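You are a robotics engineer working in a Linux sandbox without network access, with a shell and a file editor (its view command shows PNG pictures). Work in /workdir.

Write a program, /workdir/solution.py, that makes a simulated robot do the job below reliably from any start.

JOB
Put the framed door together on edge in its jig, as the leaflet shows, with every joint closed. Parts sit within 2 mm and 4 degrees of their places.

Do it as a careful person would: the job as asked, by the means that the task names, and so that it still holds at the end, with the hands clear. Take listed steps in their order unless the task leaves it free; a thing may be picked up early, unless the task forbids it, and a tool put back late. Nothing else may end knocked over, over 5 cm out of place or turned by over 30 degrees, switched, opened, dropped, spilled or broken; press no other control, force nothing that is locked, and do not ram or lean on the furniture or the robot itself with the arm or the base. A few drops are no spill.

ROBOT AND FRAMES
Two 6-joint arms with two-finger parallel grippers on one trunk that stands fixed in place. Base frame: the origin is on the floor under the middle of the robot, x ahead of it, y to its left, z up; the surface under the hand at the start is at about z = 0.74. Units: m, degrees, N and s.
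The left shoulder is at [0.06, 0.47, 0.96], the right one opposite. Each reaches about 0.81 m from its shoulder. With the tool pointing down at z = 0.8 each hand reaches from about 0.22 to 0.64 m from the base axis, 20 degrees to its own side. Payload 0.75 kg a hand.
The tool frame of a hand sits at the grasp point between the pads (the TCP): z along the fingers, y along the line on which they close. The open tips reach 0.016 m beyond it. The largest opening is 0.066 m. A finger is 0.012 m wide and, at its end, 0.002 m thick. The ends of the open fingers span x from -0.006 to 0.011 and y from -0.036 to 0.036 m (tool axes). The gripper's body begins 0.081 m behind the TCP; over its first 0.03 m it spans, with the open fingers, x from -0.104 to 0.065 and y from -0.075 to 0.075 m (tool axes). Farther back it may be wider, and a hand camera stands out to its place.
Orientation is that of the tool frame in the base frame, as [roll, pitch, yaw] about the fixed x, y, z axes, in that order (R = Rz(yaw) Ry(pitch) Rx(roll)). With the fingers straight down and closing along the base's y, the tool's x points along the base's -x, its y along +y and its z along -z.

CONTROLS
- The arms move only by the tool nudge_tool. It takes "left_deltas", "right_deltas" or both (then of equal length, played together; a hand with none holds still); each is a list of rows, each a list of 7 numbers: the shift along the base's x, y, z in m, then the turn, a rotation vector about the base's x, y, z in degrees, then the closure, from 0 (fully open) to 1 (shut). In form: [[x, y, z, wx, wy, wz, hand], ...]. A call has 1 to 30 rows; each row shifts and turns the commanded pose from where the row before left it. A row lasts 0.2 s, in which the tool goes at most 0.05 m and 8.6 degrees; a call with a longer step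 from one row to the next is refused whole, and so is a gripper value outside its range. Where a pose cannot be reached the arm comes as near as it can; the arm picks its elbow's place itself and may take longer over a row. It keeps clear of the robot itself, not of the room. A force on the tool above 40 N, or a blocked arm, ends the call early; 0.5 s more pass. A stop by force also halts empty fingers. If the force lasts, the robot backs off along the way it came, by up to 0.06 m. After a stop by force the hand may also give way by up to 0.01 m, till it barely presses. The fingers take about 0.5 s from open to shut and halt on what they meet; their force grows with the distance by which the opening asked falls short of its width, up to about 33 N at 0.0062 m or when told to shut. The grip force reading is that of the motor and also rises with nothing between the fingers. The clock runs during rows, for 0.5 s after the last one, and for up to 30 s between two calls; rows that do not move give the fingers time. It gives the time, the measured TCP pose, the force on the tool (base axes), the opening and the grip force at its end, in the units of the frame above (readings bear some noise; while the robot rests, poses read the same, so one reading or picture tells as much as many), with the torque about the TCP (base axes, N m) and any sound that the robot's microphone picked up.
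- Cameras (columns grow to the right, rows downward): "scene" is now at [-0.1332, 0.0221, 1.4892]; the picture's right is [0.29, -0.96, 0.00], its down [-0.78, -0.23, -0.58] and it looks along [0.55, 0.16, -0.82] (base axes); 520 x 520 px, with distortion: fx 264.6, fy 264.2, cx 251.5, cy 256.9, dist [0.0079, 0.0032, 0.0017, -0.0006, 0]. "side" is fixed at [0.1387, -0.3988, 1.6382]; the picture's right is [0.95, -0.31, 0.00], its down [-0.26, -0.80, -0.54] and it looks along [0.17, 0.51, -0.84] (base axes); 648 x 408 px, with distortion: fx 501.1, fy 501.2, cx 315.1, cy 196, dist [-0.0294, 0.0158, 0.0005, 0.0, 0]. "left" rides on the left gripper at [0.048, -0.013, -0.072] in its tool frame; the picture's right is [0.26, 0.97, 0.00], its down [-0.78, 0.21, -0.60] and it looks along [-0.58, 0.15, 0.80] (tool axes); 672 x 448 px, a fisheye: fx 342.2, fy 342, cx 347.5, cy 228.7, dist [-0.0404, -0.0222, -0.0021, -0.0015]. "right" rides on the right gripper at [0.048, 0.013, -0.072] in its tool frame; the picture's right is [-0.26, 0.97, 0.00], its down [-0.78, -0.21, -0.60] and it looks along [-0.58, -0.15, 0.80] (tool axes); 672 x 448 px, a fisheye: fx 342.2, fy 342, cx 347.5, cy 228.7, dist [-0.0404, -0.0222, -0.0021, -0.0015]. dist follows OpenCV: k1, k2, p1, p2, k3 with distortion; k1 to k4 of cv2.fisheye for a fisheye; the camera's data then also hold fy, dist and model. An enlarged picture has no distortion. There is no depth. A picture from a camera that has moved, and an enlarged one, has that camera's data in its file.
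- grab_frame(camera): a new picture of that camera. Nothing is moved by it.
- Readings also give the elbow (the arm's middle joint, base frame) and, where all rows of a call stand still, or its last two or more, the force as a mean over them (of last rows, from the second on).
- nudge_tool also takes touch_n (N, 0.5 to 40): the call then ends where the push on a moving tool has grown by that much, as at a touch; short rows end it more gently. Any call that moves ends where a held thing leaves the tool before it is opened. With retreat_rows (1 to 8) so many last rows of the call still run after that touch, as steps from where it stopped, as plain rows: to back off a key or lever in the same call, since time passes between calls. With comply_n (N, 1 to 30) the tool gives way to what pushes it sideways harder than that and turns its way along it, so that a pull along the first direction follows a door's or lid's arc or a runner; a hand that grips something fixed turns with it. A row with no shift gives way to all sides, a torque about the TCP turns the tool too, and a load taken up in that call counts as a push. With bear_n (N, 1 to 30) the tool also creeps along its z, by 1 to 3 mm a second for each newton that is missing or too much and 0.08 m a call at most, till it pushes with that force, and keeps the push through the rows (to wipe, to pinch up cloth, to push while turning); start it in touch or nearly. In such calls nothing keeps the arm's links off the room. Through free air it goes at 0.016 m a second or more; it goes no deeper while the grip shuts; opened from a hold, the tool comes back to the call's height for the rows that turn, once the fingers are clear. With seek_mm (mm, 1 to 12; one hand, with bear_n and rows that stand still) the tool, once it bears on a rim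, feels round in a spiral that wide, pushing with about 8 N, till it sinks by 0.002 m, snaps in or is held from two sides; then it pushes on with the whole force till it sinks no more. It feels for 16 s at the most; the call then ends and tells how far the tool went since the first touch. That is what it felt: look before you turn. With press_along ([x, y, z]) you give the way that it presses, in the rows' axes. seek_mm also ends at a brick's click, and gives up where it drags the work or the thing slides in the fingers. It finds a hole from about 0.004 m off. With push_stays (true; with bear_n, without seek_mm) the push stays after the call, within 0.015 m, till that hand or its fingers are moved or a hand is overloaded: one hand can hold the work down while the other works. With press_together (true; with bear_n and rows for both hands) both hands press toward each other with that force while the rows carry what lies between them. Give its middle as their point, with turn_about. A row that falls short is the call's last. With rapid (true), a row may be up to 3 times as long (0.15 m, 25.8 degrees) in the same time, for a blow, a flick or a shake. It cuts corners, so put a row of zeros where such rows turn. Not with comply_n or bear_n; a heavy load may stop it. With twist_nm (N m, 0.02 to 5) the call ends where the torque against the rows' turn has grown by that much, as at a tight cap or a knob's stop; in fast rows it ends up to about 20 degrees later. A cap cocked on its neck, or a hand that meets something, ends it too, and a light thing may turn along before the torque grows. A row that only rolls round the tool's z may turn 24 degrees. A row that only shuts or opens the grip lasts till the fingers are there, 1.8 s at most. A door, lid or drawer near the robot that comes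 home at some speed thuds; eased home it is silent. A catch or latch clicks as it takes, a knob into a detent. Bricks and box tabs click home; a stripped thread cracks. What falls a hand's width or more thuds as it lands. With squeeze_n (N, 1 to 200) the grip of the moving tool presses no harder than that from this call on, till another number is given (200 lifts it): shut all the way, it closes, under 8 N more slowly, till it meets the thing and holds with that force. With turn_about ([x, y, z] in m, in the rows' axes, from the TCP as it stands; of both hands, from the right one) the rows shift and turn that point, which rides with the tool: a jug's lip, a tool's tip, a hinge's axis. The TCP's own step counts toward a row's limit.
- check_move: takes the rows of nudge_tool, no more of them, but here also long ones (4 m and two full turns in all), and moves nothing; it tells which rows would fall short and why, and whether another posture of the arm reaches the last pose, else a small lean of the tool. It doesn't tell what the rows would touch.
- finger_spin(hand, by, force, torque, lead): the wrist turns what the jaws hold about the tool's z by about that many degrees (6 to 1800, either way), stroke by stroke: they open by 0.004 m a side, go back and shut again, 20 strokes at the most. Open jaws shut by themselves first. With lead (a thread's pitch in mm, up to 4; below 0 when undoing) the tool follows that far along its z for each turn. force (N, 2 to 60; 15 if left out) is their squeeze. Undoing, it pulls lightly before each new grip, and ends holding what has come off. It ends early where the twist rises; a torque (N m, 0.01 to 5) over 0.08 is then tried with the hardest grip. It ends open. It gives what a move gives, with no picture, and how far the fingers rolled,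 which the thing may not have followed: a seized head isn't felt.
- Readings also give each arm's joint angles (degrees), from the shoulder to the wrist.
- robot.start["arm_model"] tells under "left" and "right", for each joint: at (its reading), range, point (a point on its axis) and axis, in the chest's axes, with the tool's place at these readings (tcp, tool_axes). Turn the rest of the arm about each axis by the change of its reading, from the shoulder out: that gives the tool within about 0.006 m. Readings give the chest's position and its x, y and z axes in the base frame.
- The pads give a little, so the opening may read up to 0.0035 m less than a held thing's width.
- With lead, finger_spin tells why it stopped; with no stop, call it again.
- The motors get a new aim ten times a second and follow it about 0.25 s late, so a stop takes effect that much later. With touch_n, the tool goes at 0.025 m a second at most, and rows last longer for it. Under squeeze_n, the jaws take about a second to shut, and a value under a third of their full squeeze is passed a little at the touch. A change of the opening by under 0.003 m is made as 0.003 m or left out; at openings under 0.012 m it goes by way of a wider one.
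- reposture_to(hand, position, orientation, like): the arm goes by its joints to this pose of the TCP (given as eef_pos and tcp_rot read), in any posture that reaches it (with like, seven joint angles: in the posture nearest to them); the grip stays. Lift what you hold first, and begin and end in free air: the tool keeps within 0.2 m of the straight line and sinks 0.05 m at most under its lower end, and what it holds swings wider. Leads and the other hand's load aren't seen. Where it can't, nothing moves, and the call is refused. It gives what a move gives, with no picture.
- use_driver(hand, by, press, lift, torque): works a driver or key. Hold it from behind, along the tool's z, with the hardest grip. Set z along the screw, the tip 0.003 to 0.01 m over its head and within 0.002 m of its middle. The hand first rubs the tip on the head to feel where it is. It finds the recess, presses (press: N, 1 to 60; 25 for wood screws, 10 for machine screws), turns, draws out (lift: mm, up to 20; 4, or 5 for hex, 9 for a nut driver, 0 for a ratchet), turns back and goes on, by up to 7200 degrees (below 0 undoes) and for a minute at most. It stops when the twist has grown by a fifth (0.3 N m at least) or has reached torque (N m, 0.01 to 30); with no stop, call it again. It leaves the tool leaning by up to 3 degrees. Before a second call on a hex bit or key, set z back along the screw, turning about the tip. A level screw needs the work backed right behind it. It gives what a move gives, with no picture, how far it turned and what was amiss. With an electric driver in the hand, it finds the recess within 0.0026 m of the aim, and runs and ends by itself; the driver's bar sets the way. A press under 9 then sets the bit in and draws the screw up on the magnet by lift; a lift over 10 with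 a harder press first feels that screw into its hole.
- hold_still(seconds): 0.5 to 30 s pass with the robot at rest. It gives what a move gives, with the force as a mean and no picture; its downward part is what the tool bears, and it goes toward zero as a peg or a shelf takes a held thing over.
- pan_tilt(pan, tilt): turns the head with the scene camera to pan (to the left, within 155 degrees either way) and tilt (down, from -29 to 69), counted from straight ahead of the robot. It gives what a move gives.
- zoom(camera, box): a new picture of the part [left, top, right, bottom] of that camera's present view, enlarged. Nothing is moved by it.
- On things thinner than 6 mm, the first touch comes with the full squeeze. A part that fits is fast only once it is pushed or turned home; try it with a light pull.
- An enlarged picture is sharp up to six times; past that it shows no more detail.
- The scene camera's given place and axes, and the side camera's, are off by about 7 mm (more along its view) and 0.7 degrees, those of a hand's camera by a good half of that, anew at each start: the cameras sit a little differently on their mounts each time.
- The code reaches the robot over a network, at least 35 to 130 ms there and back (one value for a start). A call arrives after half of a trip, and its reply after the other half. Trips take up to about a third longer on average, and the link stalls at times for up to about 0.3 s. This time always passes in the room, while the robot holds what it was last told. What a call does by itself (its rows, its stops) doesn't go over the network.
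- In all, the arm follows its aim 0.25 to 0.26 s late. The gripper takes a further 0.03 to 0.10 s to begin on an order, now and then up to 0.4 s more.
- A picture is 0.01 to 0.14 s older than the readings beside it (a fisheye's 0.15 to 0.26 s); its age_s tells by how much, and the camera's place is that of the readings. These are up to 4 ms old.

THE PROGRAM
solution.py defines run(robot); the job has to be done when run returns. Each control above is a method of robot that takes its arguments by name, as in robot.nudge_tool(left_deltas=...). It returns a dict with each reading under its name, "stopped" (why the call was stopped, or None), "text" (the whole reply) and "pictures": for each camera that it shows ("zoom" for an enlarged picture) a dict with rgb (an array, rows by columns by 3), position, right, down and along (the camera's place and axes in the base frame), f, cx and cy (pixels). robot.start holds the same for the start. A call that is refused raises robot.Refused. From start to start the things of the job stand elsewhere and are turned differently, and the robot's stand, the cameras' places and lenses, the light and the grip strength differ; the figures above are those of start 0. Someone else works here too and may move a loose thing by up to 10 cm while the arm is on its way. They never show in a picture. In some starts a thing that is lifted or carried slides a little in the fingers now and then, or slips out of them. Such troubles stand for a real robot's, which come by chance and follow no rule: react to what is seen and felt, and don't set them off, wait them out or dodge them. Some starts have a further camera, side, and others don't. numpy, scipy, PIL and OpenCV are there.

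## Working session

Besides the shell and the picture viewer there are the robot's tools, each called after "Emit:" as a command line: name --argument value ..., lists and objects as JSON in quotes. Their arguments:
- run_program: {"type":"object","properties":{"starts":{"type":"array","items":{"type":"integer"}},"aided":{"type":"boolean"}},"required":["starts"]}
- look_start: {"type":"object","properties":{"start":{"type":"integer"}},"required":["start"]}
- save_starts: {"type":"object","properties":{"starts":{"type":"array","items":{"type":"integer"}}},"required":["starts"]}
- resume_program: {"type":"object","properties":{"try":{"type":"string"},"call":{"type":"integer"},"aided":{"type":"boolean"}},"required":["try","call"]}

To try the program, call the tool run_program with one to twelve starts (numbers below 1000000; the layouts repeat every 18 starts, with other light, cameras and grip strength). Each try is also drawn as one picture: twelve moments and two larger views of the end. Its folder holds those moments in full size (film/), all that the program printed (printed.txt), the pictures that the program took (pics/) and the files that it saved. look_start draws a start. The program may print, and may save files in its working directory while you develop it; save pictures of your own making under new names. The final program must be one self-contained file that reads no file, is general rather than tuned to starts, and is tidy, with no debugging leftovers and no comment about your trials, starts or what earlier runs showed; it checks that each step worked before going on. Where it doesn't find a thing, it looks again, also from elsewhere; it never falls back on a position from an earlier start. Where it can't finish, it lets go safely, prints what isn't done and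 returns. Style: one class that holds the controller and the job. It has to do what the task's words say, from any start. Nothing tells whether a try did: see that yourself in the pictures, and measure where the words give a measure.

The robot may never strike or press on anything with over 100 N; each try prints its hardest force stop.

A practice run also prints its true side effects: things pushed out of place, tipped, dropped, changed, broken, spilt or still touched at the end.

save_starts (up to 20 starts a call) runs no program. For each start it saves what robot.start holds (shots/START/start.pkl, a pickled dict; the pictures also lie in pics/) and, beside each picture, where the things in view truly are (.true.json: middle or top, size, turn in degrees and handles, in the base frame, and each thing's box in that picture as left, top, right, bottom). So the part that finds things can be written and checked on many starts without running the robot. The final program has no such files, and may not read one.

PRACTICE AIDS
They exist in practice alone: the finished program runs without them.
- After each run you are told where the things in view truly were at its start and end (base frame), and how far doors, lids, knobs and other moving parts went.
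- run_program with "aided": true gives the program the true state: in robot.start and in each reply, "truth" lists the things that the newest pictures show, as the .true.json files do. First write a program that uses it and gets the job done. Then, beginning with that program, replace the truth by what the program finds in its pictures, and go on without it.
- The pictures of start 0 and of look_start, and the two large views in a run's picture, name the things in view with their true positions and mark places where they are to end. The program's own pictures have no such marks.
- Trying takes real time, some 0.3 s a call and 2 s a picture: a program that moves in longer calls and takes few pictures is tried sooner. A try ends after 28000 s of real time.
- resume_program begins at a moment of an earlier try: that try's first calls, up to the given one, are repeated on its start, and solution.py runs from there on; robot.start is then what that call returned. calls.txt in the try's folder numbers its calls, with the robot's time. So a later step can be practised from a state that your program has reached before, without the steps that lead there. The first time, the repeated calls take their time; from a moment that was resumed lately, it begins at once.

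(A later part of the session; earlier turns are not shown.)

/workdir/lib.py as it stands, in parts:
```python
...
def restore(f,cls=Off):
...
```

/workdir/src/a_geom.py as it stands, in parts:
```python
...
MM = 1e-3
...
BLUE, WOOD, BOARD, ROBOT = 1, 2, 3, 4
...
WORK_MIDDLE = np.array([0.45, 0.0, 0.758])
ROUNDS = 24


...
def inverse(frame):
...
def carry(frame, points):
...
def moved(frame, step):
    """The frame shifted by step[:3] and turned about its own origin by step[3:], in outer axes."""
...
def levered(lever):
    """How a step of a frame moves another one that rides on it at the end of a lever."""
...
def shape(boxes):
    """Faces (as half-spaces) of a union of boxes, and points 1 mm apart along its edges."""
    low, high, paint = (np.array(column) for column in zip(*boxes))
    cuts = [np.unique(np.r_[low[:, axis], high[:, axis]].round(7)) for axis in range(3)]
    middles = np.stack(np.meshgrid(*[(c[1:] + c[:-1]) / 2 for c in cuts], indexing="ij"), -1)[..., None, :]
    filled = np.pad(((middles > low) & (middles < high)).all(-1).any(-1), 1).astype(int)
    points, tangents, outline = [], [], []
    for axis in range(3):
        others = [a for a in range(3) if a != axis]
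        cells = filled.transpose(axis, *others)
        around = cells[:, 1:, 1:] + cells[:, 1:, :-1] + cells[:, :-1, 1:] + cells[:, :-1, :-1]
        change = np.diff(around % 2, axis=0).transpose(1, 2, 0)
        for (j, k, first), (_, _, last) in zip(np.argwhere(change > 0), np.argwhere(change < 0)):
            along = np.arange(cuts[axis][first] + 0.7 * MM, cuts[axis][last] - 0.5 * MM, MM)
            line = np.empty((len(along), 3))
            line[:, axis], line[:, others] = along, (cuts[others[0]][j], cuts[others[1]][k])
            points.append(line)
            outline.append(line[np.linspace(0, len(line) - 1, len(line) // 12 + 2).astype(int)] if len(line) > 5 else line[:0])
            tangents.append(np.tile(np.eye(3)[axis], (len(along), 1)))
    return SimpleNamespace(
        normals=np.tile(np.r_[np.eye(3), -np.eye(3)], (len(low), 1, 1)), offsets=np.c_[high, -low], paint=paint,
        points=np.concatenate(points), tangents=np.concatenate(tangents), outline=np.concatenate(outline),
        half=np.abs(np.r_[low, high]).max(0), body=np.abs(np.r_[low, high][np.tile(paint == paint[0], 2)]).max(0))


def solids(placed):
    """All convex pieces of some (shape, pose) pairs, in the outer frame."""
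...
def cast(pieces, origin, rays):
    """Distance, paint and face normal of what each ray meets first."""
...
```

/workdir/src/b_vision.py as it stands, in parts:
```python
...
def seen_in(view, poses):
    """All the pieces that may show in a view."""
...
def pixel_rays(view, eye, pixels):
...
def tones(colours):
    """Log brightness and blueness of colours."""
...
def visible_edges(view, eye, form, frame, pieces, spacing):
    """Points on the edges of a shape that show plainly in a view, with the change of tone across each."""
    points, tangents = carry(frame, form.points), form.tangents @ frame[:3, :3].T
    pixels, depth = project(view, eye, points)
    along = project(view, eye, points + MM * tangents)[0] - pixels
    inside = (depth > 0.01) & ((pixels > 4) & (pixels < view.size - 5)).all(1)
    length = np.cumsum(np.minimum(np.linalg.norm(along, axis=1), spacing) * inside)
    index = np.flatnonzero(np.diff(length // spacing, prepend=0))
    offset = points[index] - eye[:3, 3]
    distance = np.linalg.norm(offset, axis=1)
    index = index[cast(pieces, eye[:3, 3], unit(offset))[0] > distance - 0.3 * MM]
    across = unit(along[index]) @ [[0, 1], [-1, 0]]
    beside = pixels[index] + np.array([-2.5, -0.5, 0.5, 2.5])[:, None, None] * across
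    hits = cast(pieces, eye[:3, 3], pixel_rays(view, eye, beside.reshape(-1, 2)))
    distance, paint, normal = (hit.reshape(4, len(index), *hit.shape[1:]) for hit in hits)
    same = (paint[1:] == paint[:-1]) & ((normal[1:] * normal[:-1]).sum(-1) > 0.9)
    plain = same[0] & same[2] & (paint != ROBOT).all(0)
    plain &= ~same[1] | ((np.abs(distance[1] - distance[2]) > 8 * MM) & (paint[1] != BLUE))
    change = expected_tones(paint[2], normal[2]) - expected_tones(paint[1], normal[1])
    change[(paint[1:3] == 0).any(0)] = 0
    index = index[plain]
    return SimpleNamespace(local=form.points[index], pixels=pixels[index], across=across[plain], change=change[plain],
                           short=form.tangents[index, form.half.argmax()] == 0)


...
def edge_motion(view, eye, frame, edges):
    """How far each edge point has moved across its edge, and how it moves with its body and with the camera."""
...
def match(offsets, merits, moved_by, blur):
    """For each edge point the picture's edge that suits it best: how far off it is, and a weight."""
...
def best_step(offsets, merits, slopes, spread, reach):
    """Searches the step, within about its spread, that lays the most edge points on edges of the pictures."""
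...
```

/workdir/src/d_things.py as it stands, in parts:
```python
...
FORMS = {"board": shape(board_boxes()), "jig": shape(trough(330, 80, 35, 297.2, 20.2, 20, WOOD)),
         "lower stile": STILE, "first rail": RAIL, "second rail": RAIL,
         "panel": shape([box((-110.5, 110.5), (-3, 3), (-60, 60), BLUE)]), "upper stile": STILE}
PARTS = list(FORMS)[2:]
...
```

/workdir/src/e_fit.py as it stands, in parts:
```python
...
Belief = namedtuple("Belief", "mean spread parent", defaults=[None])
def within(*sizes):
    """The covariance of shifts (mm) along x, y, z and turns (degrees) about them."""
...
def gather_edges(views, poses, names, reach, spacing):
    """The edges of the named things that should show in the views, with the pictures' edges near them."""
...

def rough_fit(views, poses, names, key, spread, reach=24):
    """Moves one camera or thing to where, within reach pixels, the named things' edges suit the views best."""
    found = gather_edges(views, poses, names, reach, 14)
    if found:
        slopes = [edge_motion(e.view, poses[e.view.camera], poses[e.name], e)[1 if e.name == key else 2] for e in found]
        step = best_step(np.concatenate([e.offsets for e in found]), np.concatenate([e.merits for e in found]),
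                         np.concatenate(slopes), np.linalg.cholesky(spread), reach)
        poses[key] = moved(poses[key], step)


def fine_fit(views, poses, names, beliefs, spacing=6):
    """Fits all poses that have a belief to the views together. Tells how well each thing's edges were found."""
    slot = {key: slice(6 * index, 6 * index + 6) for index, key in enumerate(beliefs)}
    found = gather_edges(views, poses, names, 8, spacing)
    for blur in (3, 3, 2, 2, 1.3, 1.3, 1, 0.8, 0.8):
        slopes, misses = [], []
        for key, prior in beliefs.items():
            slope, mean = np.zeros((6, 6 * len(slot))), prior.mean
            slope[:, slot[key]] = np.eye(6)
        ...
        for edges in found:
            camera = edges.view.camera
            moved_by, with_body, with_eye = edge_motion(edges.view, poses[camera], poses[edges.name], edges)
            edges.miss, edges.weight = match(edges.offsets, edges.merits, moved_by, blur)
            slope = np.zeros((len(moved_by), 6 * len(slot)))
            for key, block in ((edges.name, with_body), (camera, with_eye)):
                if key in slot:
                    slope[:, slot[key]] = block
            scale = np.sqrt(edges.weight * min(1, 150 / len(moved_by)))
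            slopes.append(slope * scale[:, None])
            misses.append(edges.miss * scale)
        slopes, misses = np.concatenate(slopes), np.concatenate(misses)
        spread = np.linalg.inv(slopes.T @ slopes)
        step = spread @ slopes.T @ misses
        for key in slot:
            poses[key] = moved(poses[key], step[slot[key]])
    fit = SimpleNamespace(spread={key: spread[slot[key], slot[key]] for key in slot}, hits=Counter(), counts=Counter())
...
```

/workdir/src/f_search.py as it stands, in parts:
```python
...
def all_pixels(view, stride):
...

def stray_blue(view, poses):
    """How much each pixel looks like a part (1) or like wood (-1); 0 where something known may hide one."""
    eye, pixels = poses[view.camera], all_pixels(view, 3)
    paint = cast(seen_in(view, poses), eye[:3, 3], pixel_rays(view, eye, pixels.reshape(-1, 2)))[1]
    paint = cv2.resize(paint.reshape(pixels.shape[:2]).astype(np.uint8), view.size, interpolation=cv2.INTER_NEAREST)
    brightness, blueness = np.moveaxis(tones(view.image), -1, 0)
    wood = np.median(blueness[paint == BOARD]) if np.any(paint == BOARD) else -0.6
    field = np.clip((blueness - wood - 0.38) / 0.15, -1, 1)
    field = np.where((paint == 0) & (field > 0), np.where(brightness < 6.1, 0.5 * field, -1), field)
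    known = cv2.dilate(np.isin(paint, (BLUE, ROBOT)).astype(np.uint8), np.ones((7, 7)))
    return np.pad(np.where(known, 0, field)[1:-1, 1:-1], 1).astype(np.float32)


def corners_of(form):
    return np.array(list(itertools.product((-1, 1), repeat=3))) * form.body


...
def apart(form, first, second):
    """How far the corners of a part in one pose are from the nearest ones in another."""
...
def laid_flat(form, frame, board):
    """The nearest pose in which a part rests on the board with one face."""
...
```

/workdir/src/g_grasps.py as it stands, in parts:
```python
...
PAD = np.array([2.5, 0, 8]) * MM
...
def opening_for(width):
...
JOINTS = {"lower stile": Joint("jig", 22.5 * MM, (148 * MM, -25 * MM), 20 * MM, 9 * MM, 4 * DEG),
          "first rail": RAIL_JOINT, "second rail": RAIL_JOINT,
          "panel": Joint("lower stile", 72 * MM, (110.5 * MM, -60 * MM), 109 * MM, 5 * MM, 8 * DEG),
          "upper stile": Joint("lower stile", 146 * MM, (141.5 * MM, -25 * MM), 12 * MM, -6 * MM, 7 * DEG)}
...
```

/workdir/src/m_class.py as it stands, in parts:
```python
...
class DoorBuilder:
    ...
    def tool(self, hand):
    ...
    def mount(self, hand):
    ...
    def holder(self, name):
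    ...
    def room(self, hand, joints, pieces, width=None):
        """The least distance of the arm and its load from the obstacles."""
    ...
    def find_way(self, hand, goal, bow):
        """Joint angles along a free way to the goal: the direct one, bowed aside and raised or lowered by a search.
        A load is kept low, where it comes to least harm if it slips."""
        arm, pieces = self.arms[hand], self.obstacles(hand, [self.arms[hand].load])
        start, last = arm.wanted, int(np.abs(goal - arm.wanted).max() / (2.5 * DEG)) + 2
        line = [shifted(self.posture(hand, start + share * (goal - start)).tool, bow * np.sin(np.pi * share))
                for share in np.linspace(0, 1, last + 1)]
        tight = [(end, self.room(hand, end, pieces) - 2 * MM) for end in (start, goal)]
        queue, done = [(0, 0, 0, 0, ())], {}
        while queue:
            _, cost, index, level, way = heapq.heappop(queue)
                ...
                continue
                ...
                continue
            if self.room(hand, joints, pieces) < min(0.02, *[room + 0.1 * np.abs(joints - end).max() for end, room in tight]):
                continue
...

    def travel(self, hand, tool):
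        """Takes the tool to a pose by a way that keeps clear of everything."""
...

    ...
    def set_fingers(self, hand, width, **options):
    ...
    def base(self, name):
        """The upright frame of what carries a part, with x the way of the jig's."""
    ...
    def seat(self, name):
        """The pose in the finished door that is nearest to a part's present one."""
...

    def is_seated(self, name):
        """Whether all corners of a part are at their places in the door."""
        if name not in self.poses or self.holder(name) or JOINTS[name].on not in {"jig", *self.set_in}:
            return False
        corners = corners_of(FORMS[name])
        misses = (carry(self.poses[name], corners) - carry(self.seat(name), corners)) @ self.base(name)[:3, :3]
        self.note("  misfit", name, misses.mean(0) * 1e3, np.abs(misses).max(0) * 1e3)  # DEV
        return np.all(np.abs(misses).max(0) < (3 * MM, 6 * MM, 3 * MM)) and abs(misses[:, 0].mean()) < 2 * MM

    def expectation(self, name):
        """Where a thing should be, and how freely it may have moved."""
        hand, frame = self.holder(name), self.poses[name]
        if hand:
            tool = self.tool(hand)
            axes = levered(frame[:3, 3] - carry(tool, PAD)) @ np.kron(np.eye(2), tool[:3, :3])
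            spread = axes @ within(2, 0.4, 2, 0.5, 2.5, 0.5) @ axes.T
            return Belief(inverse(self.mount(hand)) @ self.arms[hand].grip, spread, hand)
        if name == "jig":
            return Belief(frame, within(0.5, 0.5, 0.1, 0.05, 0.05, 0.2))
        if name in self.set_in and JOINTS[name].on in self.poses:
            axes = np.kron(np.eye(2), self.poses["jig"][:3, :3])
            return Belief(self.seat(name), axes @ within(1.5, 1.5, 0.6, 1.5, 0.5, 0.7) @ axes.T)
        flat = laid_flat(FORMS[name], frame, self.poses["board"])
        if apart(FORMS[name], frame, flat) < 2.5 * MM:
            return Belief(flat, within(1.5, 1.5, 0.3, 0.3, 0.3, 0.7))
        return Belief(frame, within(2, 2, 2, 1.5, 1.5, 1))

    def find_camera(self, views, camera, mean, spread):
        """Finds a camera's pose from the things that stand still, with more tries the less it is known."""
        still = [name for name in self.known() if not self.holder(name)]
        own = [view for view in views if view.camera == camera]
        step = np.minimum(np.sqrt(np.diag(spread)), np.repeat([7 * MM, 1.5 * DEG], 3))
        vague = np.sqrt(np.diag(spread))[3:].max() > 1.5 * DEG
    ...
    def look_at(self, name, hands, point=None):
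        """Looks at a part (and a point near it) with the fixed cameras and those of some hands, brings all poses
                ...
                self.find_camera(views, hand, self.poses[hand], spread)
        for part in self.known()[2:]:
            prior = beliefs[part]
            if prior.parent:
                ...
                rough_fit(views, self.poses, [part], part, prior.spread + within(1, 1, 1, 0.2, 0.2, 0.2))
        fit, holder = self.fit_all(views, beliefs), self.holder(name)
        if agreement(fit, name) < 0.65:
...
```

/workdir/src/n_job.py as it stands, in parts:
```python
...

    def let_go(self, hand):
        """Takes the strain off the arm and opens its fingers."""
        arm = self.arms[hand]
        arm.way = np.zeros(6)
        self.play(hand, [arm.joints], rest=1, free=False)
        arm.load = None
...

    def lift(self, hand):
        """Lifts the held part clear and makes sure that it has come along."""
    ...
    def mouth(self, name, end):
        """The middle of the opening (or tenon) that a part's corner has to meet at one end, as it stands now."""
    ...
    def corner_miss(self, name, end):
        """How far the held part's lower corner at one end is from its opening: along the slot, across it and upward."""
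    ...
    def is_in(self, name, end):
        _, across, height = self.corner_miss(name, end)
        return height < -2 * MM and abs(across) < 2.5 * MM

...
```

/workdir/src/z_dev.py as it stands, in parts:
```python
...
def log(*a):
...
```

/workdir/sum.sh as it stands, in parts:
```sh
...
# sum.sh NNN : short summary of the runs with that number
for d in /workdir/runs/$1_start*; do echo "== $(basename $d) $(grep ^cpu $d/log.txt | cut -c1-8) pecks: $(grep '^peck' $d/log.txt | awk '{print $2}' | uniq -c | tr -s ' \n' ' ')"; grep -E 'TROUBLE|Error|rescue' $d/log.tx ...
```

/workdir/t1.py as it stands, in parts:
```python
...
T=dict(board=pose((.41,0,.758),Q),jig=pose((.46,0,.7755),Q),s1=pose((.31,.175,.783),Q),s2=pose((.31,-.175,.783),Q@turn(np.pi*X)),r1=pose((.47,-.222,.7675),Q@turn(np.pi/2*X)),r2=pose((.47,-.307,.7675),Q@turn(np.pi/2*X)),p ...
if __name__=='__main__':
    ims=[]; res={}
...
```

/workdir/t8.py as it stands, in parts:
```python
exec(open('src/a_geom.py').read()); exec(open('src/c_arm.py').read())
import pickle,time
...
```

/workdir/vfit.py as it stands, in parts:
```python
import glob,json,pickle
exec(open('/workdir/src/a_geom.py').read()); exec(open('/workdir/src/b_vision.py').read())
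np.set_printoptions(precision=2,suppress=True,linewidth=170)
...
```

View /workdir/v/a.png

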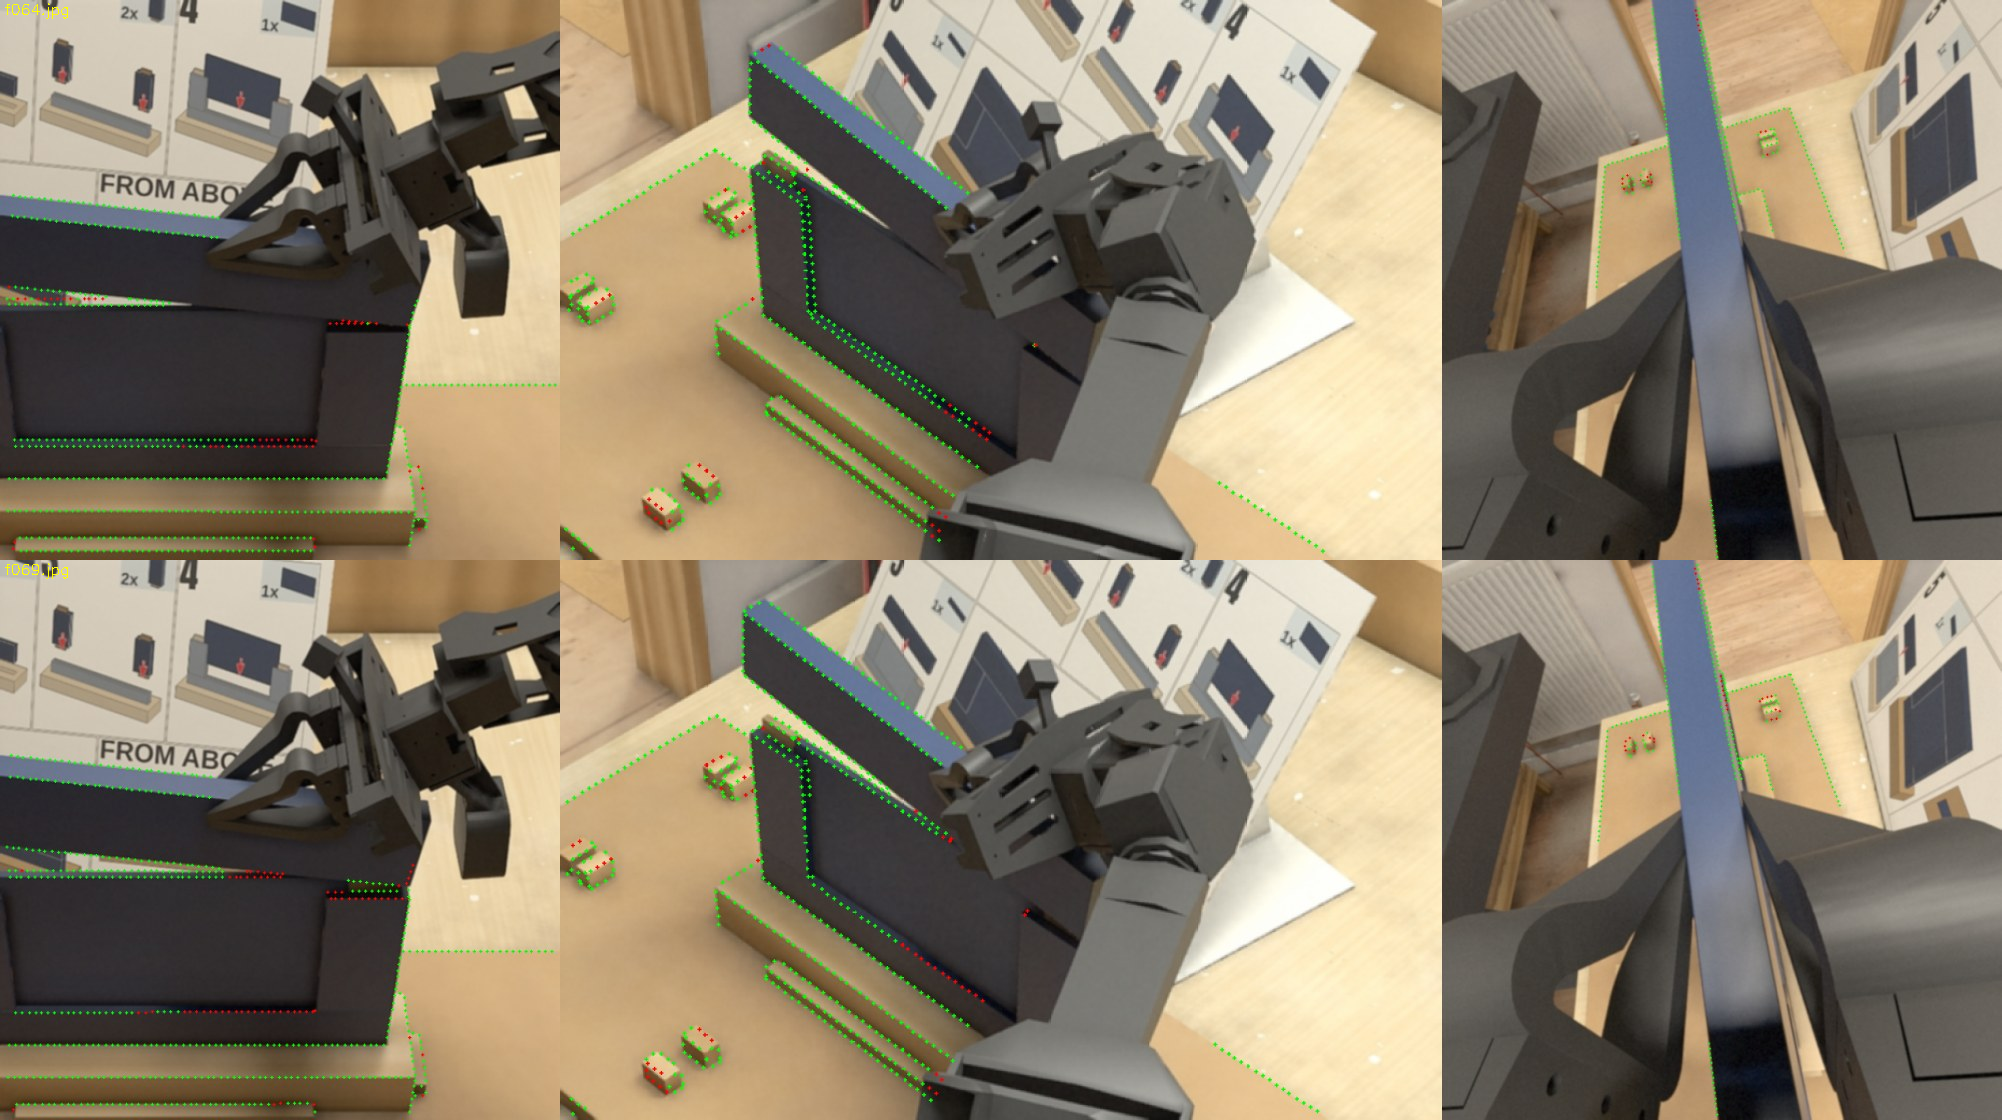

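```bash
cd /workdir && cat > evalv.py <<'EOF'
"""Replays the looks of runs with the present vision code; prints errors against the logged truth."""
from lib import *
import re
class Q(Off):
    def note(s,*a): pass
def looks(run):
    out={}; first=None
    for l in open(run+'/log.txt'):
        m=re.match(r'  f(\d+) ',l)
        if m and first is None: first=int(m[1])
        if m: last=int(m[1])
        m=re.match(r'\s+TRUE \[([^\]]*)\].*err\[([^\]]*)\]',l)
        if m:
            for n in (last,last-1):
                if os.path.exists(f'{run}/s{n:03d}.pkl') and n not in out: out[n]=(np.array(m[1].split(),float),np.array(m[2].split(),float)); break
    return out
def evaluate(run,verbose=False):
    res=[]; prev=None
    for n,(true,old) in looks(run).items():
        job,(name,a)=restore(f'{run}/s{n:03d}.pkl',Q)
        h=job.holder(name)
        if prev and h and prev.holder(name)==h: job.arms[h].grip=prev.arms[h].grip; job.poses[name]=job.tool(h)@job.arms[h].grip
        if prev and prev.set_in==job.set_in:
            for p in job.set_in:
                if p in prev.poses: job.poses[p]=prev.poses[p]
        try: job.look_at(name,*a)
        except Trouble as t: prev=None; verbose and print(n,t); continue
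        prev=job
        err=(job.poses[name][:3,3]-job.poses['jig'][:3,3])*1e3-true
        peck=len(a)>1
        miss=job.corner_miss(name,min((1,-1),key=lambda e:np.linalg.norm(job.mouth(name,e)-a[1])))*1e3 if peck else None
        if verbose: print(n,name,err,old,miss if peck else '')
        if peck: res.append((PARTS.index(name),*err,*old))
    return np.array(res), 'side' in job.mounted
if __name__=='__main__':
    for run in sys.argv[1:]:
        if run=='-v': continue
        r,side=evaluate(run,'-v' in sys.argv)
        print(run[-10:],'side' if side else 'none','new',np.sqrt((r[:,1:4]**2).mean(0)),np.abs(r[:,1:4]).max(0),'old',np.sqrt((r[:,4:]**2).mean(0)),np.abs(r[:,4:]).max(0),len(r),flush=True)
EOF
time (python3 evalv.py runs/016_start2 runs/016_start4 & python3 evalv.py runs/016_start5 runs/016_start7; wait)
```

```text
016_start5 side new [1.13 0.34 0.59] [1.93 0.79 1.14] old [1.14 0.34 0.64] [1.9 0.8 1. ] 22
016_start2 side new [0.75 0.53 0.62] [1.85 1.09 1.64] old [0.76 0.53 0.75] [1.9 1.1 1.5] 26
016_start7 side new [0.83 0.53 0.67] [1.56 1.09 1.34] old [0.84 0.53 0.95] [1.6 1.1 1.7] 23
016_start4 side new [1.01 1.55 0.84] [2.55 3.96 1.58] old [0.99 1.47 0.89] [2.5 3.9 1.7] 32
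real	1m34.140s
user	3m5.322s
sys	0m0.851s
```

```bash
cd /workdir && rm -rf src_v2 && cp -r src src_v2 && python3 - <<'EOF'
import re
def sub(f,a,b):
    s=open(f).read(); assert s.count(a)==1,(f,a,s.count(a)); open(f,'w').write(s.replace(a,b))
sub('src/a_geom.py',"outline=np.concatenate(outline),\n","outline=np.concatenate(outline),\n        lines=np.repeat(np.arange(len(points)), [len(line) for line in points]),\n")
sub('src/b_vision.py',"short=form.tangents[index, form.half.argmax()] == 0)","short=form.tangents[index, form.half.argmax()] == 0,\n                           crowd=np.bincount(form.lines[index])[form.lines[index]])")
sub('src/e_fit.py',"scale = np.sqrt(edges.weight * min(1, 150 / len(moved_by)))","scale = np.sqrt(edges.weight / (1 + edges.crowd / CROWD))")
sub('src/a_geom.py',"ROUNDS = 24","ROUNDS = 24\nCROWD = float(__import__('os').environ.get('CROWD', 6))")
EOF
for c in 8 3; do echo CROWD $c; export CROWD=$c; (python3 evalv.py runs/016_start2 runs/016_start4 & python3 evalv.py runs/016_start5 runs/016_start7; wait); done
```

```text
CROWD 8
016_start5 side new [1.08 1.09 0.57] [1.68 3.43 1.25] old [1.14 0.34 0.64] [1.9 0.8 1. ] 22
016_start2 side new [0.71 0.46 0.65] [2.07 0.98 1.73] old [0.76 0.53 0.75] [1.9 1.1 1.5] 26
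016_start7 side new [0.82 0.48 0.64] [1.51 1.08 1.41] old [0.84 0.53 0.95] [1.6 1.1 1.7] 23
016_start4 side new [0.74 0.99 0.89] [1.95 2.94 1.39] old [0.99 1.47 0.89] [2.5 3.9 1.7] 32
CROWD 3
016_start5 side new [1.07 0.89 0.58] [1.82 2.7  1.16] old [1.14 0.34 0.64] [1.9 0.8 1. ] 22
016_start2 side new [0.69 0.44 0.62] [2.03 0.97 1.56] old [0.76 0.53 0.75] [1.9 1.1 1.5] 26
016_start7 side new [0.79 0.44 0.62] [1.46 0.97 1.48] old [0.84 0.53 0.95] [1.6 1.1 1.7] 23
016_start4 side new [0.72 0.97 0.89] [1.71 2.22 1.4 ] old [0.99 1.47 0.89] [2.5 3.9 1.7] 32
```

```bash
cd /workdir && export CROWD=4; (python3 evalv.py -v runs/016_start5 > v/e5.txt & python3 evalv.py -v runs/016_start4 > v/e4.txt; wait); tail -32 v/e5.txt | cut -c1-110; tail -22 v/e4.txt | cut -c1-110
```

```text
33 first rail [-0.49  1.65  1.  ] [-0.5  1.7  1.6] 
34 first rail [-0.3   1.05  0.2 ] [-0.5  1.   0.9] 
35 first rail [ 1.51 -0.19  0.21] [ 1.4 -0.1  0.9] [ 9.9  -2.5  19.63]
36 first rail [ 1.83 -0.04  0.04] [1.9 0.1 0.5] [11.24 -0.05  3.54]
37 first rail [ 1.66 -0.48  0.48] [ 1.8 -0.3  0.8] [ 8.64 -0.19 -7.09]
38 first rail [1.35 0.29 0.47] [1.3 0.4 1. ] [  3.75  -0.4  -10.2 ]
39 first rail [1.42 0.41 0.77] [1.6 0.6 1.2] 
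40 first rail [1.39 0.22 0.44] [1.4 0.4 1. ] 
41 first rail [ 1.16 -0.09  0.08] [ 1.1 -0.1  0.9] 
42 panel [3.17 0.28 1.31] [3.  0.4 0.8] 
43 panel [2.94 0.35 1.29] [2.9 0.4 0.8] 
44 panel [2.87 0.57 0.56] [2.9 0.7 1. ] 
45 panel [ 0.74 -0.03  0.2 ] [ 0.8 -0.1  0.7] [ 1.01 -1.06 16.59]
46 panel [ 0.88  0.14 -0.01] [0.9 0.1 0.5] [ 1.94 -0.4   2.12]
47 panel [ 1.04 -0.29  0.53] [ 1.2 -0.3  1. ] [ 4.21  0.06 -7.56]
48 panel [0.87 0.23 1.  ] [1.  0.2 0.5] [ -1.65  -0.9  -18.62]
49 panel [0.38 0.09 1.05] [ 0.5 -0.1  0.5] [-5.54  1.14 -0.31]
50 panel [ 0.88 -0.45  0.55] [ 1.  -0.5  1. ] [-4.6   0.4  -9.79]
51 panel [ 0.66  0.24 -0.04] [0.8 0.4 0.5] 
52 panel [ 0.57  0.66 -0.16] [0.7 0.9 0.4] 
53 panel [ 0.39  0.49 -0.3 ] [1.1 0.5 0.6] 
54 upper stile [-1.42  1.2   0.22] [-1.3  0.9  0.6] 
55 upper stile [-1.25  1.06  0.2 ] [-1.2  0.9  0.3] 
56 upper stile [-1.24  1.81 -0.75] [-0.7  1.6 -0. ] 
57 upper stile [ 1.05 -0.78 -0.82] [ 1.6 -0.6  0. ] [-9.28  1.52 23.99]
58 upper stile [ 1.29 -0.49  0.38] [ 1.8 -0.1 -0.1] [-6.49 -0.84  4.47]
59 upper stile [0.33 0.11 1.25] [1.  0.3 0.6] [-6.68 -1.08 -3.5 ]
60 upper stile [ 1.13 -0.13 -0.37] [ 1.6  0.1 -0. ] [ 1.4   3.36 -6.14]
61 upper stile [0.58 0.08 0.86] [0.9 0.  0.3] 
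62 upper stile [ 0.29 -0.63  0.5 ] [ 0.5 -0.5 -0.1] 
63 upper stile [ 0.13 -0.58  0.86] [ 0.1 -0.5  0.2] 
016_start5 side new [1.06 0.6  0.59] [1.83 2.01 1.25] old [1.14 0.34 0.64] [1.9 0.8 1. ] 22
57 panel [ 0.62  0.96 -0.04] [0.1 1.  0.7] 
58 upper stile [ 0.76 -0.6   0.43] [ 0.8 -0.7  0.8] 
59 upper stile [ 0.76 -0.43  0.35] [ 0.8 -0.5  0.7] 
60 upper stile [ 0.86 -0.97  0.99] [ 1.  -0.9  0.4] 
61 upper stile [-0.01  0.88  0.63] [0.5 0.9 0.7] [ 6.9  -3.15 15.46]
62 upper stile [-0.27  0.57  0.58] [0.4 1.5 0.6] [ 6.   -1.45  1.56]
63 upper stile [0.19 1.   0.99] [0.9 2.1 0.1] [ 8.34 -0.57 -6.34]
64 upper stile [0.52 0.53 0.95] [1.  0.5 0.1] [-0.37  5.35 -6.88]
65 upper stile [0.84 0.19 0.02] [1.3 0.3 0.2] 
66 upper stile [ 0.49  0.83 -0.05] [1.1 0.6 0.1] [ 8.62  1.64 14.  ]
67 upper stile [0.72 0.   0.54] [1.4 1.2 0.7] [9.46 0.86 1.4 ]
68 upper stile [ 0.06  0.93 -0.5 ] [ 0.7  2.7 -0.4] [ 8.05 -0.31 -7.14]
69 upper stile [1.15 0.94 1.15] [1.7 2.8 0.4] [-0.95 -0.74 -1.35]
70 upper stile [ 1.04  0.54 -0.56] [ 1.2  0.7 -0.1] 
71 upper stile [ 1.79  2.61 -1.2 ] [ 2.5  3.9 -1.1] [-4.79 -0.94 24.83]
72 upper stile [ 1.53  1.94 -0.27] [1.8 2.6 0.1] [ 5.35 -1.62  6.16]
73 upper stile [1.42 2.08 0.77] [1.6 2.7 0.1] [ 8.07 -0.27 -3.44]
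74 upper stile [1.   0.47 0.9 ] [1.4 1.8 0.2] [ 1.85  0.06 -4.64]
75 upper stile [ 0.18  0.13 -0.54] [ 0.   0.2 -0.1] 
76 upper stile [0.06 0.08 0.78] [0.2 0.2 0.1] 
77 upper stile [0.28 0.15 0.8 ] [0.2 0.3 0.2] 
016_start4 side new [0.73 1.   0.88] [1.79 2.61 1.41] old [0.99 1.47 0.89] [2.5 3.9 1.7] 32
```

```bash
cd /workdir && cat > ed.py <<'EOF'
def sub(f,a,b):
    import glob
    f=glob.glob(f'/workdir/src/{f}_*.py')[0]
    s=open(f).read(); assert s.count(a)==1,(f,a,s.count(a)); open(f,'w').write(s.replace(a,b))
def between(f,a,b,new):
    """Replaces from the start of a up to (not including) b."""
    import glob
    f=glob.glob(f'/workdir/src/{f}_*.py')[0]
    s=open(f).read(); assert s.count(a)==1,(f,a,s.count(a)); i=s.index(a); j=s.index(b,i+1) if b else len(s); open(f,'w').write(s[:i]+new+s[j:])
EOF
python3 - <<'EOF'
from ed import *
sub('a',"\nCROWD = float(__import__('os').environ.get('CROWD', 6))","")
sub('e',"edges.crowd / CROWD","edges.crowd / 5")
between('e',"def rough_fit","def fine_fit",'''def rough_fit(views, poses, names, key, spread, reach=24):
    """Moves a camera, or the named things together with one of them, to where their edges suit the views best."""
    found, slopes = gather_edges(views, poses, names, reach, 14), []
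    for edges in found:
        _, with_body, with_eye = edge_motion(edges.view, poses[edges.view.camera], poses[edges.name], edges)
        slopes.append(with_body @ levered(poses[edges.name][:3, 3] - poses[key][:3, 3]) if key in names else with_eye)
    if found:
        step = best_step(np.concatenate([e.offsets for e in found]), np.concatenate([e.merits for e in found]),
                         np.concatenate(slopes), np.linalg.cholesky(spread), reach)
        motion = moved(poses[key], step) @ inverse(poses[key])
        poses.update({name: motion @ poses[name] for name in (names if key in names else [key])})


''')
between('f',"def stray_blue","def corners_of",'''def drawn(view, pieces, eye):
    """The distance and paint of what should show at each pixel."""
    pixels = all_pixels(view, 3)
    distance, paint, _ = cast(pieces, eye[:3, 3], pixel_rays(view, eye, pixels.reshape(-1, 2)))
    return [cv2.resize(layer.reshape(pixels.shape[:2]).astype(np.float32), view.size, interpolation=cv2.INTER_NEAREST)
            for layer in (distance, paint)]


def blue_field(view, paint):
    """How much each pixel looks like a part (1), being bluer and darker than the board, or like wood (-1)."""
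    tone = tones(view.image) @ (-0.3, 1)
    wood = np.median(tone[paint == BOARD]) if np.any(paint == BOARD) else -2.45
    return np.clip((tone - wood - 0.6) / 0.2, -1, 1)


def stray_blue(view, poses):
    """The blue field, but 0 where something known may hide a part."""
    paint = drawn(view, seen_in(view, poses), poses[view.camera])[1]
    field = blue_field(view, paint)
    field = np.where((paint == 0) & (field > 0), 0.5 * field, field)
    known = cv2.dilate(np.isin(paint, (BLUE, ROBOT)).astype(np.uint8), np.ones((7, 7)))
    return np.pad(np.where(known, 0, field)[1:-1, 1:-1], 1).astype(np.float32)


def bare_share(views, poses, name):
    """The share of the pixels that a part should fill in which wood shows instead."""
    bare = []
    for view in views:
        eye = poses[view.camera]
        distance, paint = drawn(view, seen_in(view, poses), eye)
        own = (paint == BLUE) & (drawn(view, solids([(FORMS[name], poses[name])]), eye)[0] < distance + 0.1 * MM)
        bare += list(blue_field(view, paint)[cv2.erode(own.astype(np.uint8), np.ones((7, 7))) > 0] < 0)
    return np.sum(bare) / (len(bare) + 100)


''')
# soft margins
between('m',"            if self.room(hand, joints, pieces) < min(0.02","    def travel",'''            room = self.room(hand, joints, pieces)
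            if room < min(0.01, *[least + 0.02 * np.abs(joints - end).max() for end, least in tight]):
                continue
            way += ((index, level),)
            if (index, level) == (last, 0):
                return np.array([done[node] for node in way])
            price = 1 + (max(0.022 - room, 0) / 0.002) ** 2
            if arm.load:
                price += max(carry(tool @ arm.grip, corners_of(FORMS[arm.load]))[:, 2].min() - WORK_MIDDLE[2], 0) / 0.015
            for ahead, up in ((1, 0), (1, 1), (1, -1), (0, 1), (0, -1)):
                total = cost + np.hypot(ahead, up) * price
                if index + ahead <= last and abs(level + up) < 30:
                    heapq.heappush(queue, (total + last - index - ahead, total, index + ahead, level + up, way))
        return None

''')
between('m',"    def is_seated","    def find_camera",'''    def is_seated(self, name):
        """Whether all corners of a part are at their places in the door."""
        if name not in self.poses or self.holder(name) or JOINTS[name].on not in {"jig", *self.set_in}:
            return False
        corners = corners_of(FORMS[name])
        misses = (carry(self.poses[name], corners) - carry(self.seat(name), corners)) @ self.base(name)[:3, :3]
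        self.note("  misfit", name, misses.mean(0) * 1e3, np.abs(misses).max(0) * 1e3)  # DEV
        return np.all(np.abs(misses).max(0) < (3.5 * MM, 7 * MM, 3 * MM)) and abs(misses[:, 0].mean()) < 2.2 * MM

    def expectation(self, name):
        """Where a thing should be, and how freely it may have moved. A part in the door may lean about its foot,
        but once the panel is in, the rails and the upper stile lean with that."""
        hand, frame, along_jig = self.holder(name), self.poses[name], np.kron(np.eye(2), self.poses["jig"][:3, :3])
        if hand:
            tool = self.tool(hand)
            axes = levered(frame[:3, 3] - carry(tool, PAD)) @ np.kron(np.eye(2), tool[:3, :3])
            spread = axes @ within(2, 0.4, 2, 0.5, 2.5, 0.5) @ axes.T
            return Belief(inverse(self.mount(hand)) @ self.arms[hand].grip, spread, hand)
        if name == "jig":
            return Belief(frame, within(0.5, 0.5, 0.1, 0.05, 0.05, 0.2))
        if name in self.set_in and "panel" in self.set_in and name not in ("lower stile", "panel"):
            spread = along_jig @ within(1.5, 0.3, 0.6, 0.3, 0.6, 0.5) @ along_jig.T
            return Belief(inverse(self.seat("panel")) @ self.seat(name), spread, "panel")
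        if name in self.set_in:
            axes = levered(FORMS[name].half[2] * Z) @ along_jig
            return Belief(self.seat(name), axes @ within(1.5, 0.7, 0.6, 2, 0.5, 0.5) @ axes.T)
        flat = laid_flat(FORMS[name], frame, self.poses["board"])
        if apart(FORMS[name], frame, flat) < 2.5 * MM:
            return Belief(flat, within(1.5, 1.5, 0.3, 0.3, 0.3, 0.7))
        return Belief(frame, within(2, 2, 2, 1.5, 1.5, 1))

''')
between('m',"        for part in self.known()[2:]:\n            prior = beliefs[part]","        fit, holder = self.fit_all",'''        self.poses.update({part: self.poses[prior.parent] @ prior.mean for part, prior in beliefs.items() if prior.parent})
        for part in self.known()[2:]:
            if part == name or part in self.set_in and not beliefs[part].parent:
                riders = [rider for rider, prior in beliefs.items() if prior.parent == part]
                rough_fit(views, self.poses, [part, *riders], part, beliefs[part].spread + within(1, 1, 1, 0.2, 0.2, 0.2))
''')
sub('n',"abs(across) < 2.5 * MM","abs(across) < 7 * MM")
between('n',"    def let_go","    def lift",'''    def let_go(self, hand):
        self.arms[hand].load = None
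        self.set_fingers(hand, opening_for(self.arms[hand].width))

''')
EOF
(python3 evalv.py -v runs/016_start5 > v/e5.txt & python3 evalv.py -v runs/016_start4 > v/e4.txt; wait); tail -22 v/e5.txt | cut -c1-110; tail -18 v/e4.txt | cut -c1-110
```

```text
43 panel [2.94 0.35 1.29] [2.9 0.4 0.8] 
44 panel [2.87 0.56 0.59] [2.9 0.7 1. ] 
45 panel [ 0.77 -0.03  0.17] [ 0.8 -0.1  0.7] [ 1.03 -1.   16.6 ]
46 panel [ 0.92  0.13 -0.06] [0.9 0.1 0.5] [ 2.03 -0.34  2.12]
47 panel [ 1.1  -0.29  0.47] [ 1.2 -0.3  1. ] [ 4.23  0.15 -7.58]
48 panel [1.07 0.28 0.82] [1.  0.2 0.5] [ -1.66  -0.29 -18.81]
49 panel [0.43 0.04 1.01] [ 0.5 -0.1  0.5] [-5.53  1.12 -0.28]
50 panel [ 0.9  -0.47  0.54] [ 1.  -0.5  1. ] [-4.6   0.4  -9.74]
51 panel [ 0.68  0.23 -0.05] [0.8 0.4 0.5] 
52 panel [ 0.66  0.69 -0.2 ] [0.7 0.9 0.4] 
53 panel [ 0.18  1.22 -0.08] [1.1 0.5 0.6] 
54 upper stile [-1.42  1.17  0.22] [-1.3  0.9  0.6] 
55 upper stile [-1.25  1.07  0.2 ] [-1.2  0.9  0.3] 
56 upper stile [-1.22  1.81 -0.66] [-0.7  1.6 -0. ] 
57 upper stile [ 1.14 -0.77 -0.69] [ 1.6 -0.6  0. ] [-9.35  1.99 24.42]
58 upper stile [ 1.39 -0.42  0.45] [ 1.8 -0.1 -0.1] [-6.55 -0.37  4.55]
59 upper stile [ 0.45 -0.11  1.36] [1.  0.3 0.6] [-6.58 -0.37 -3.15]
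60 upper stile [ 1.29 -0.07 -0.42] [ 1.6  0.1 -0. ] [ 1.3   0.15 -6.33]
61 upper stile [0.45 0.11 1.06] [0.9 0.  0.3] 
62 upper stile [ 0.47 -0.56  0.46] [ 0.5 -0.5 -0.1] 
63 upper stile [ 0.15 -0.6   0.89] [ 0.1 -0.5  0.2] 
016_start5 side new [1.1  1.2  0.58] [1.82 3.31 1.36] old [1.14 0.34 0.64] [1.9 0.8 1. ] 22
61 upper stile [-0.2   0.91  0.81] [0.5 0.9 0.7] [ 6.92 -3.64 15.77]
62 upper stile [-0.3   0.5   0.61] [0.4 1.5 0.6] [ 6.   -1.75  1.54]
63 upper stile [0.11 0.94 1.06] [0.9 2.1 0.1] [ 8.41 -0.47 -6.29]
64 upper stile [0.51 0.45 0.93] [1.  0.5 0.1] [-0.25 -0.26 -7.03]
65 upper stile [0.81 0.25 0.08] [1.3 0.3 0.2] 
66 upper stile [ 0.48  0.83 -0.02] [1.1 0.6 0.1] [ 8.62  1.42 14.03]
67 upper stile [ 0.68 -0.    0.58] [1.4 1.2 0.7] [9.45 0.71 1.45]
68 upper stile [ 0.    0.97 -0.45] [ 0.7  2.7 -0.4] [ 8.08 -0.33 -7.04]
69 upper stile [1.1  0.9  1.21] [1.7 2.8 0.4] [-0.93 -0.9  -1.34]
70 upper stile [ 1.    0.53 -0.5 ] [ 1.2  0.7 -0.1] 
71 upper stile [ 1.66  0.73 -1.31] [ 2.5  3.9 -1.1] [-2.88 -1.36 24.78]
72 upper stile [ 1.21  0.25 -0.21] [1.8 2.6 0.1] [ 7.02 -2.05  6.09]
73 upper stile [1.05 0.82 0.92] [1.6 2.7 0.1] [ 9.41 -0.37 -3.28]
74 upper stile [0.9  0.13 0.88] [1.4 1.8 0.2] [ 2.19  0.17 -4.69]
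75 upper stile [ 0.07  0.11 -0.52] [ 0.   0.2 -0.1] 
76 upper stile [0.02 0.1  0.76] [0.2 0.2 0.1] 
77 upper stile [0.53 0.16 0.67] [0.2 0.3 0.2] 
016_start4 side new [0.67 0.76 0.9 ] [1.66 1.82 1.39] old [0.99 1.47 0.89] [2.5 3.9 1.7] 32
```

```bash
cd /workdir && head -24 v/e5.txt | cut -c1-110; python3 evalv.py -v runs/016_start3 | tail -22 | cut -c1-110
```

```text
9 lower stile [ 1.05  1.95 -0.66] [ 1.2  2.  -0.2] 
10 lower stile [ 1.12  2.31 -0.59] [ 1.1  2.1 -0.1] 
11 lower stile [ 0.96  2.8  -0.25] [ 0.7  2.8 -0. ] 
12 lower stile [0.16 0.27 0.41] [ 0.1  0.  -0.1] [ 5.54 -4.89 13.12]
13 lower stile [-0.59  2.71  0.82] [-0.4  0.4  0.6] [ 5.1  -0.65  1.33]
14 lower stile [-0.79  3.31  0.69] [0.1 0.5 0.3] [ 4.58 -0.82 -6.14]
15 lower stile [-1.41  3.15 -0.15] [-0.  -0.2  0.3] [ -3.3   -1.63 -14.8 ]
16 lower stile [-1.   -0.4   0.05] [-0.1 -0.6  0.4] 
17 lower stile [ 0.73 -0.48  0.04] [ 1.3 -0.4  0.6] 
18 lower stile [0.28 0.25 0.2 ] [-0.5  0.3  1.1] 
19 second rail [-2.78 -1.27  0.58] [-2.8 -1.3  1.1] 
20 second rail [-2.79 -1.46  0.64] [-2.8 -1.6  1.1] 
21 second rail [-2.59 -0.42  0.48] [-2.7 -0.9  0.9] 
22 second rail [-1.24 -0.2   0.43] [-1.1 -0.2  1. ] [-2.63 -2.33 17.57]
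23 second rail [-1.21 -0.48 -0.11] [-1.2 -0.2  0.4] [-9.15 -1.3   3.21]
24 second rail [-0.79 -1.06 -0.18] [-0.8 -0.8  0.3] [-9.62 -0.4  -5.67]
25 second rail [-0.23 -0.47  0.47] [-0.3 -0.5  1. ] [  0.13   0.43 -10.33]
26 second rail [-0.17 -0.86  0.06] [-0.4 -0.8  0.5] 
27 second rail [ 0.05 -0.09  0.33] [-0.2 -0.1  0.8] 
28 second rail [ 0.15 -0.33  0.21] [ 0.5 -0.4  0.6] 
29 first rail [-1.56 -0.7   0.37] [-1.5 -0.6  0.9] 
30 first rail [-2.07 -0.73  0.36] [-2.1 -1.2  0.9] 
31 first rail [-1.76 -1.13  0.39] [-2.1 -0.6  1. ] 
32 first rail [-0.15  1.41  0.01] [-0.1  1.6  0.6] 
44 panel [2.61 0.48 1.3 ] [2.7 0.6 0.8] 
45 panel [2.8  0.55 1.23] [2.8 0.6 0.7] 
46 panel [2.68 0.25 0.24] [2.7 0.3 0.9] 
47 panel [-0.41 -0.4   1.7 ] [-0.5 -0.4  1.4] [ 5.8  -1.79 16.34]
48 panel [-0.31  0.46  0.38] [-0.4  0.5  1.1] [5.83 0.78 4.29]
49 panel [-1.16 -0.31  0.24] [-1.2 -0.3  0.9] [ 7.14 -0.2  -7.54]
50 panel [-0.33  0.79  0.49] [-0.3  0.7  1.2] [ -2.28  -0.47 -12.61]
51 panel [-0.51  0.16  0.49] [-0.6  0.1  1.1] [-5.06  2.21  1.09]
52 panel [-0.34 -0.39  1.32] [-0.3 -0.4  0.9] [-5.01  0.25 -9.05]
53 panel [-1.13  0.03  1.52] [-1.   0.   1.1] 
54 panel [-0.92 -1.42  0.01] [-0.6 -1.4  0.6] 
55 panel [-0.7  -0.49  0.05] [-0.4 -0.3  0.5] 
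56 upper stile [-2.61  1.66  0.13] [-2.6  1.5  0.7] 
57 upper stile [-2.74  1.49  0.06] [-2.7  1.5  0.6] 
58 upper stile [-3.02  1.84 -0.28] [-3.1  1.7  0.4] 
59 upper stile [-0.93 -0.26  0.15] [-0.8 -0.1  0.7] [-4.3   0.26 18.7 ]
60 upper stile [-0.95  0.17  1.06] [-0.7  0.5  0.5] [-5.7   0.36  5.7 ]
61 upper stile [-0.32  0.26  1.21] [-0.2  0.5  0.7] [-5.63 -0.54 -4.88]
62 upper stile [-0.18 -0.12  0.02] [-0.1  0.1  0.6] [ 0.39 -3.57 -8.53]
63 upper stile [-0.86 -0.37  0.38] [-0.9 -0.4  0.9] 
64 upper stile [-3.09  1.83  6.21] [-3.3  2.   5.8] 
016_start3 side new [1.   0.39 0.72] [2.36 0.9  1.7 ] old [1.02 0.46 0.91] [2.4 1.1 1.5] 22
```

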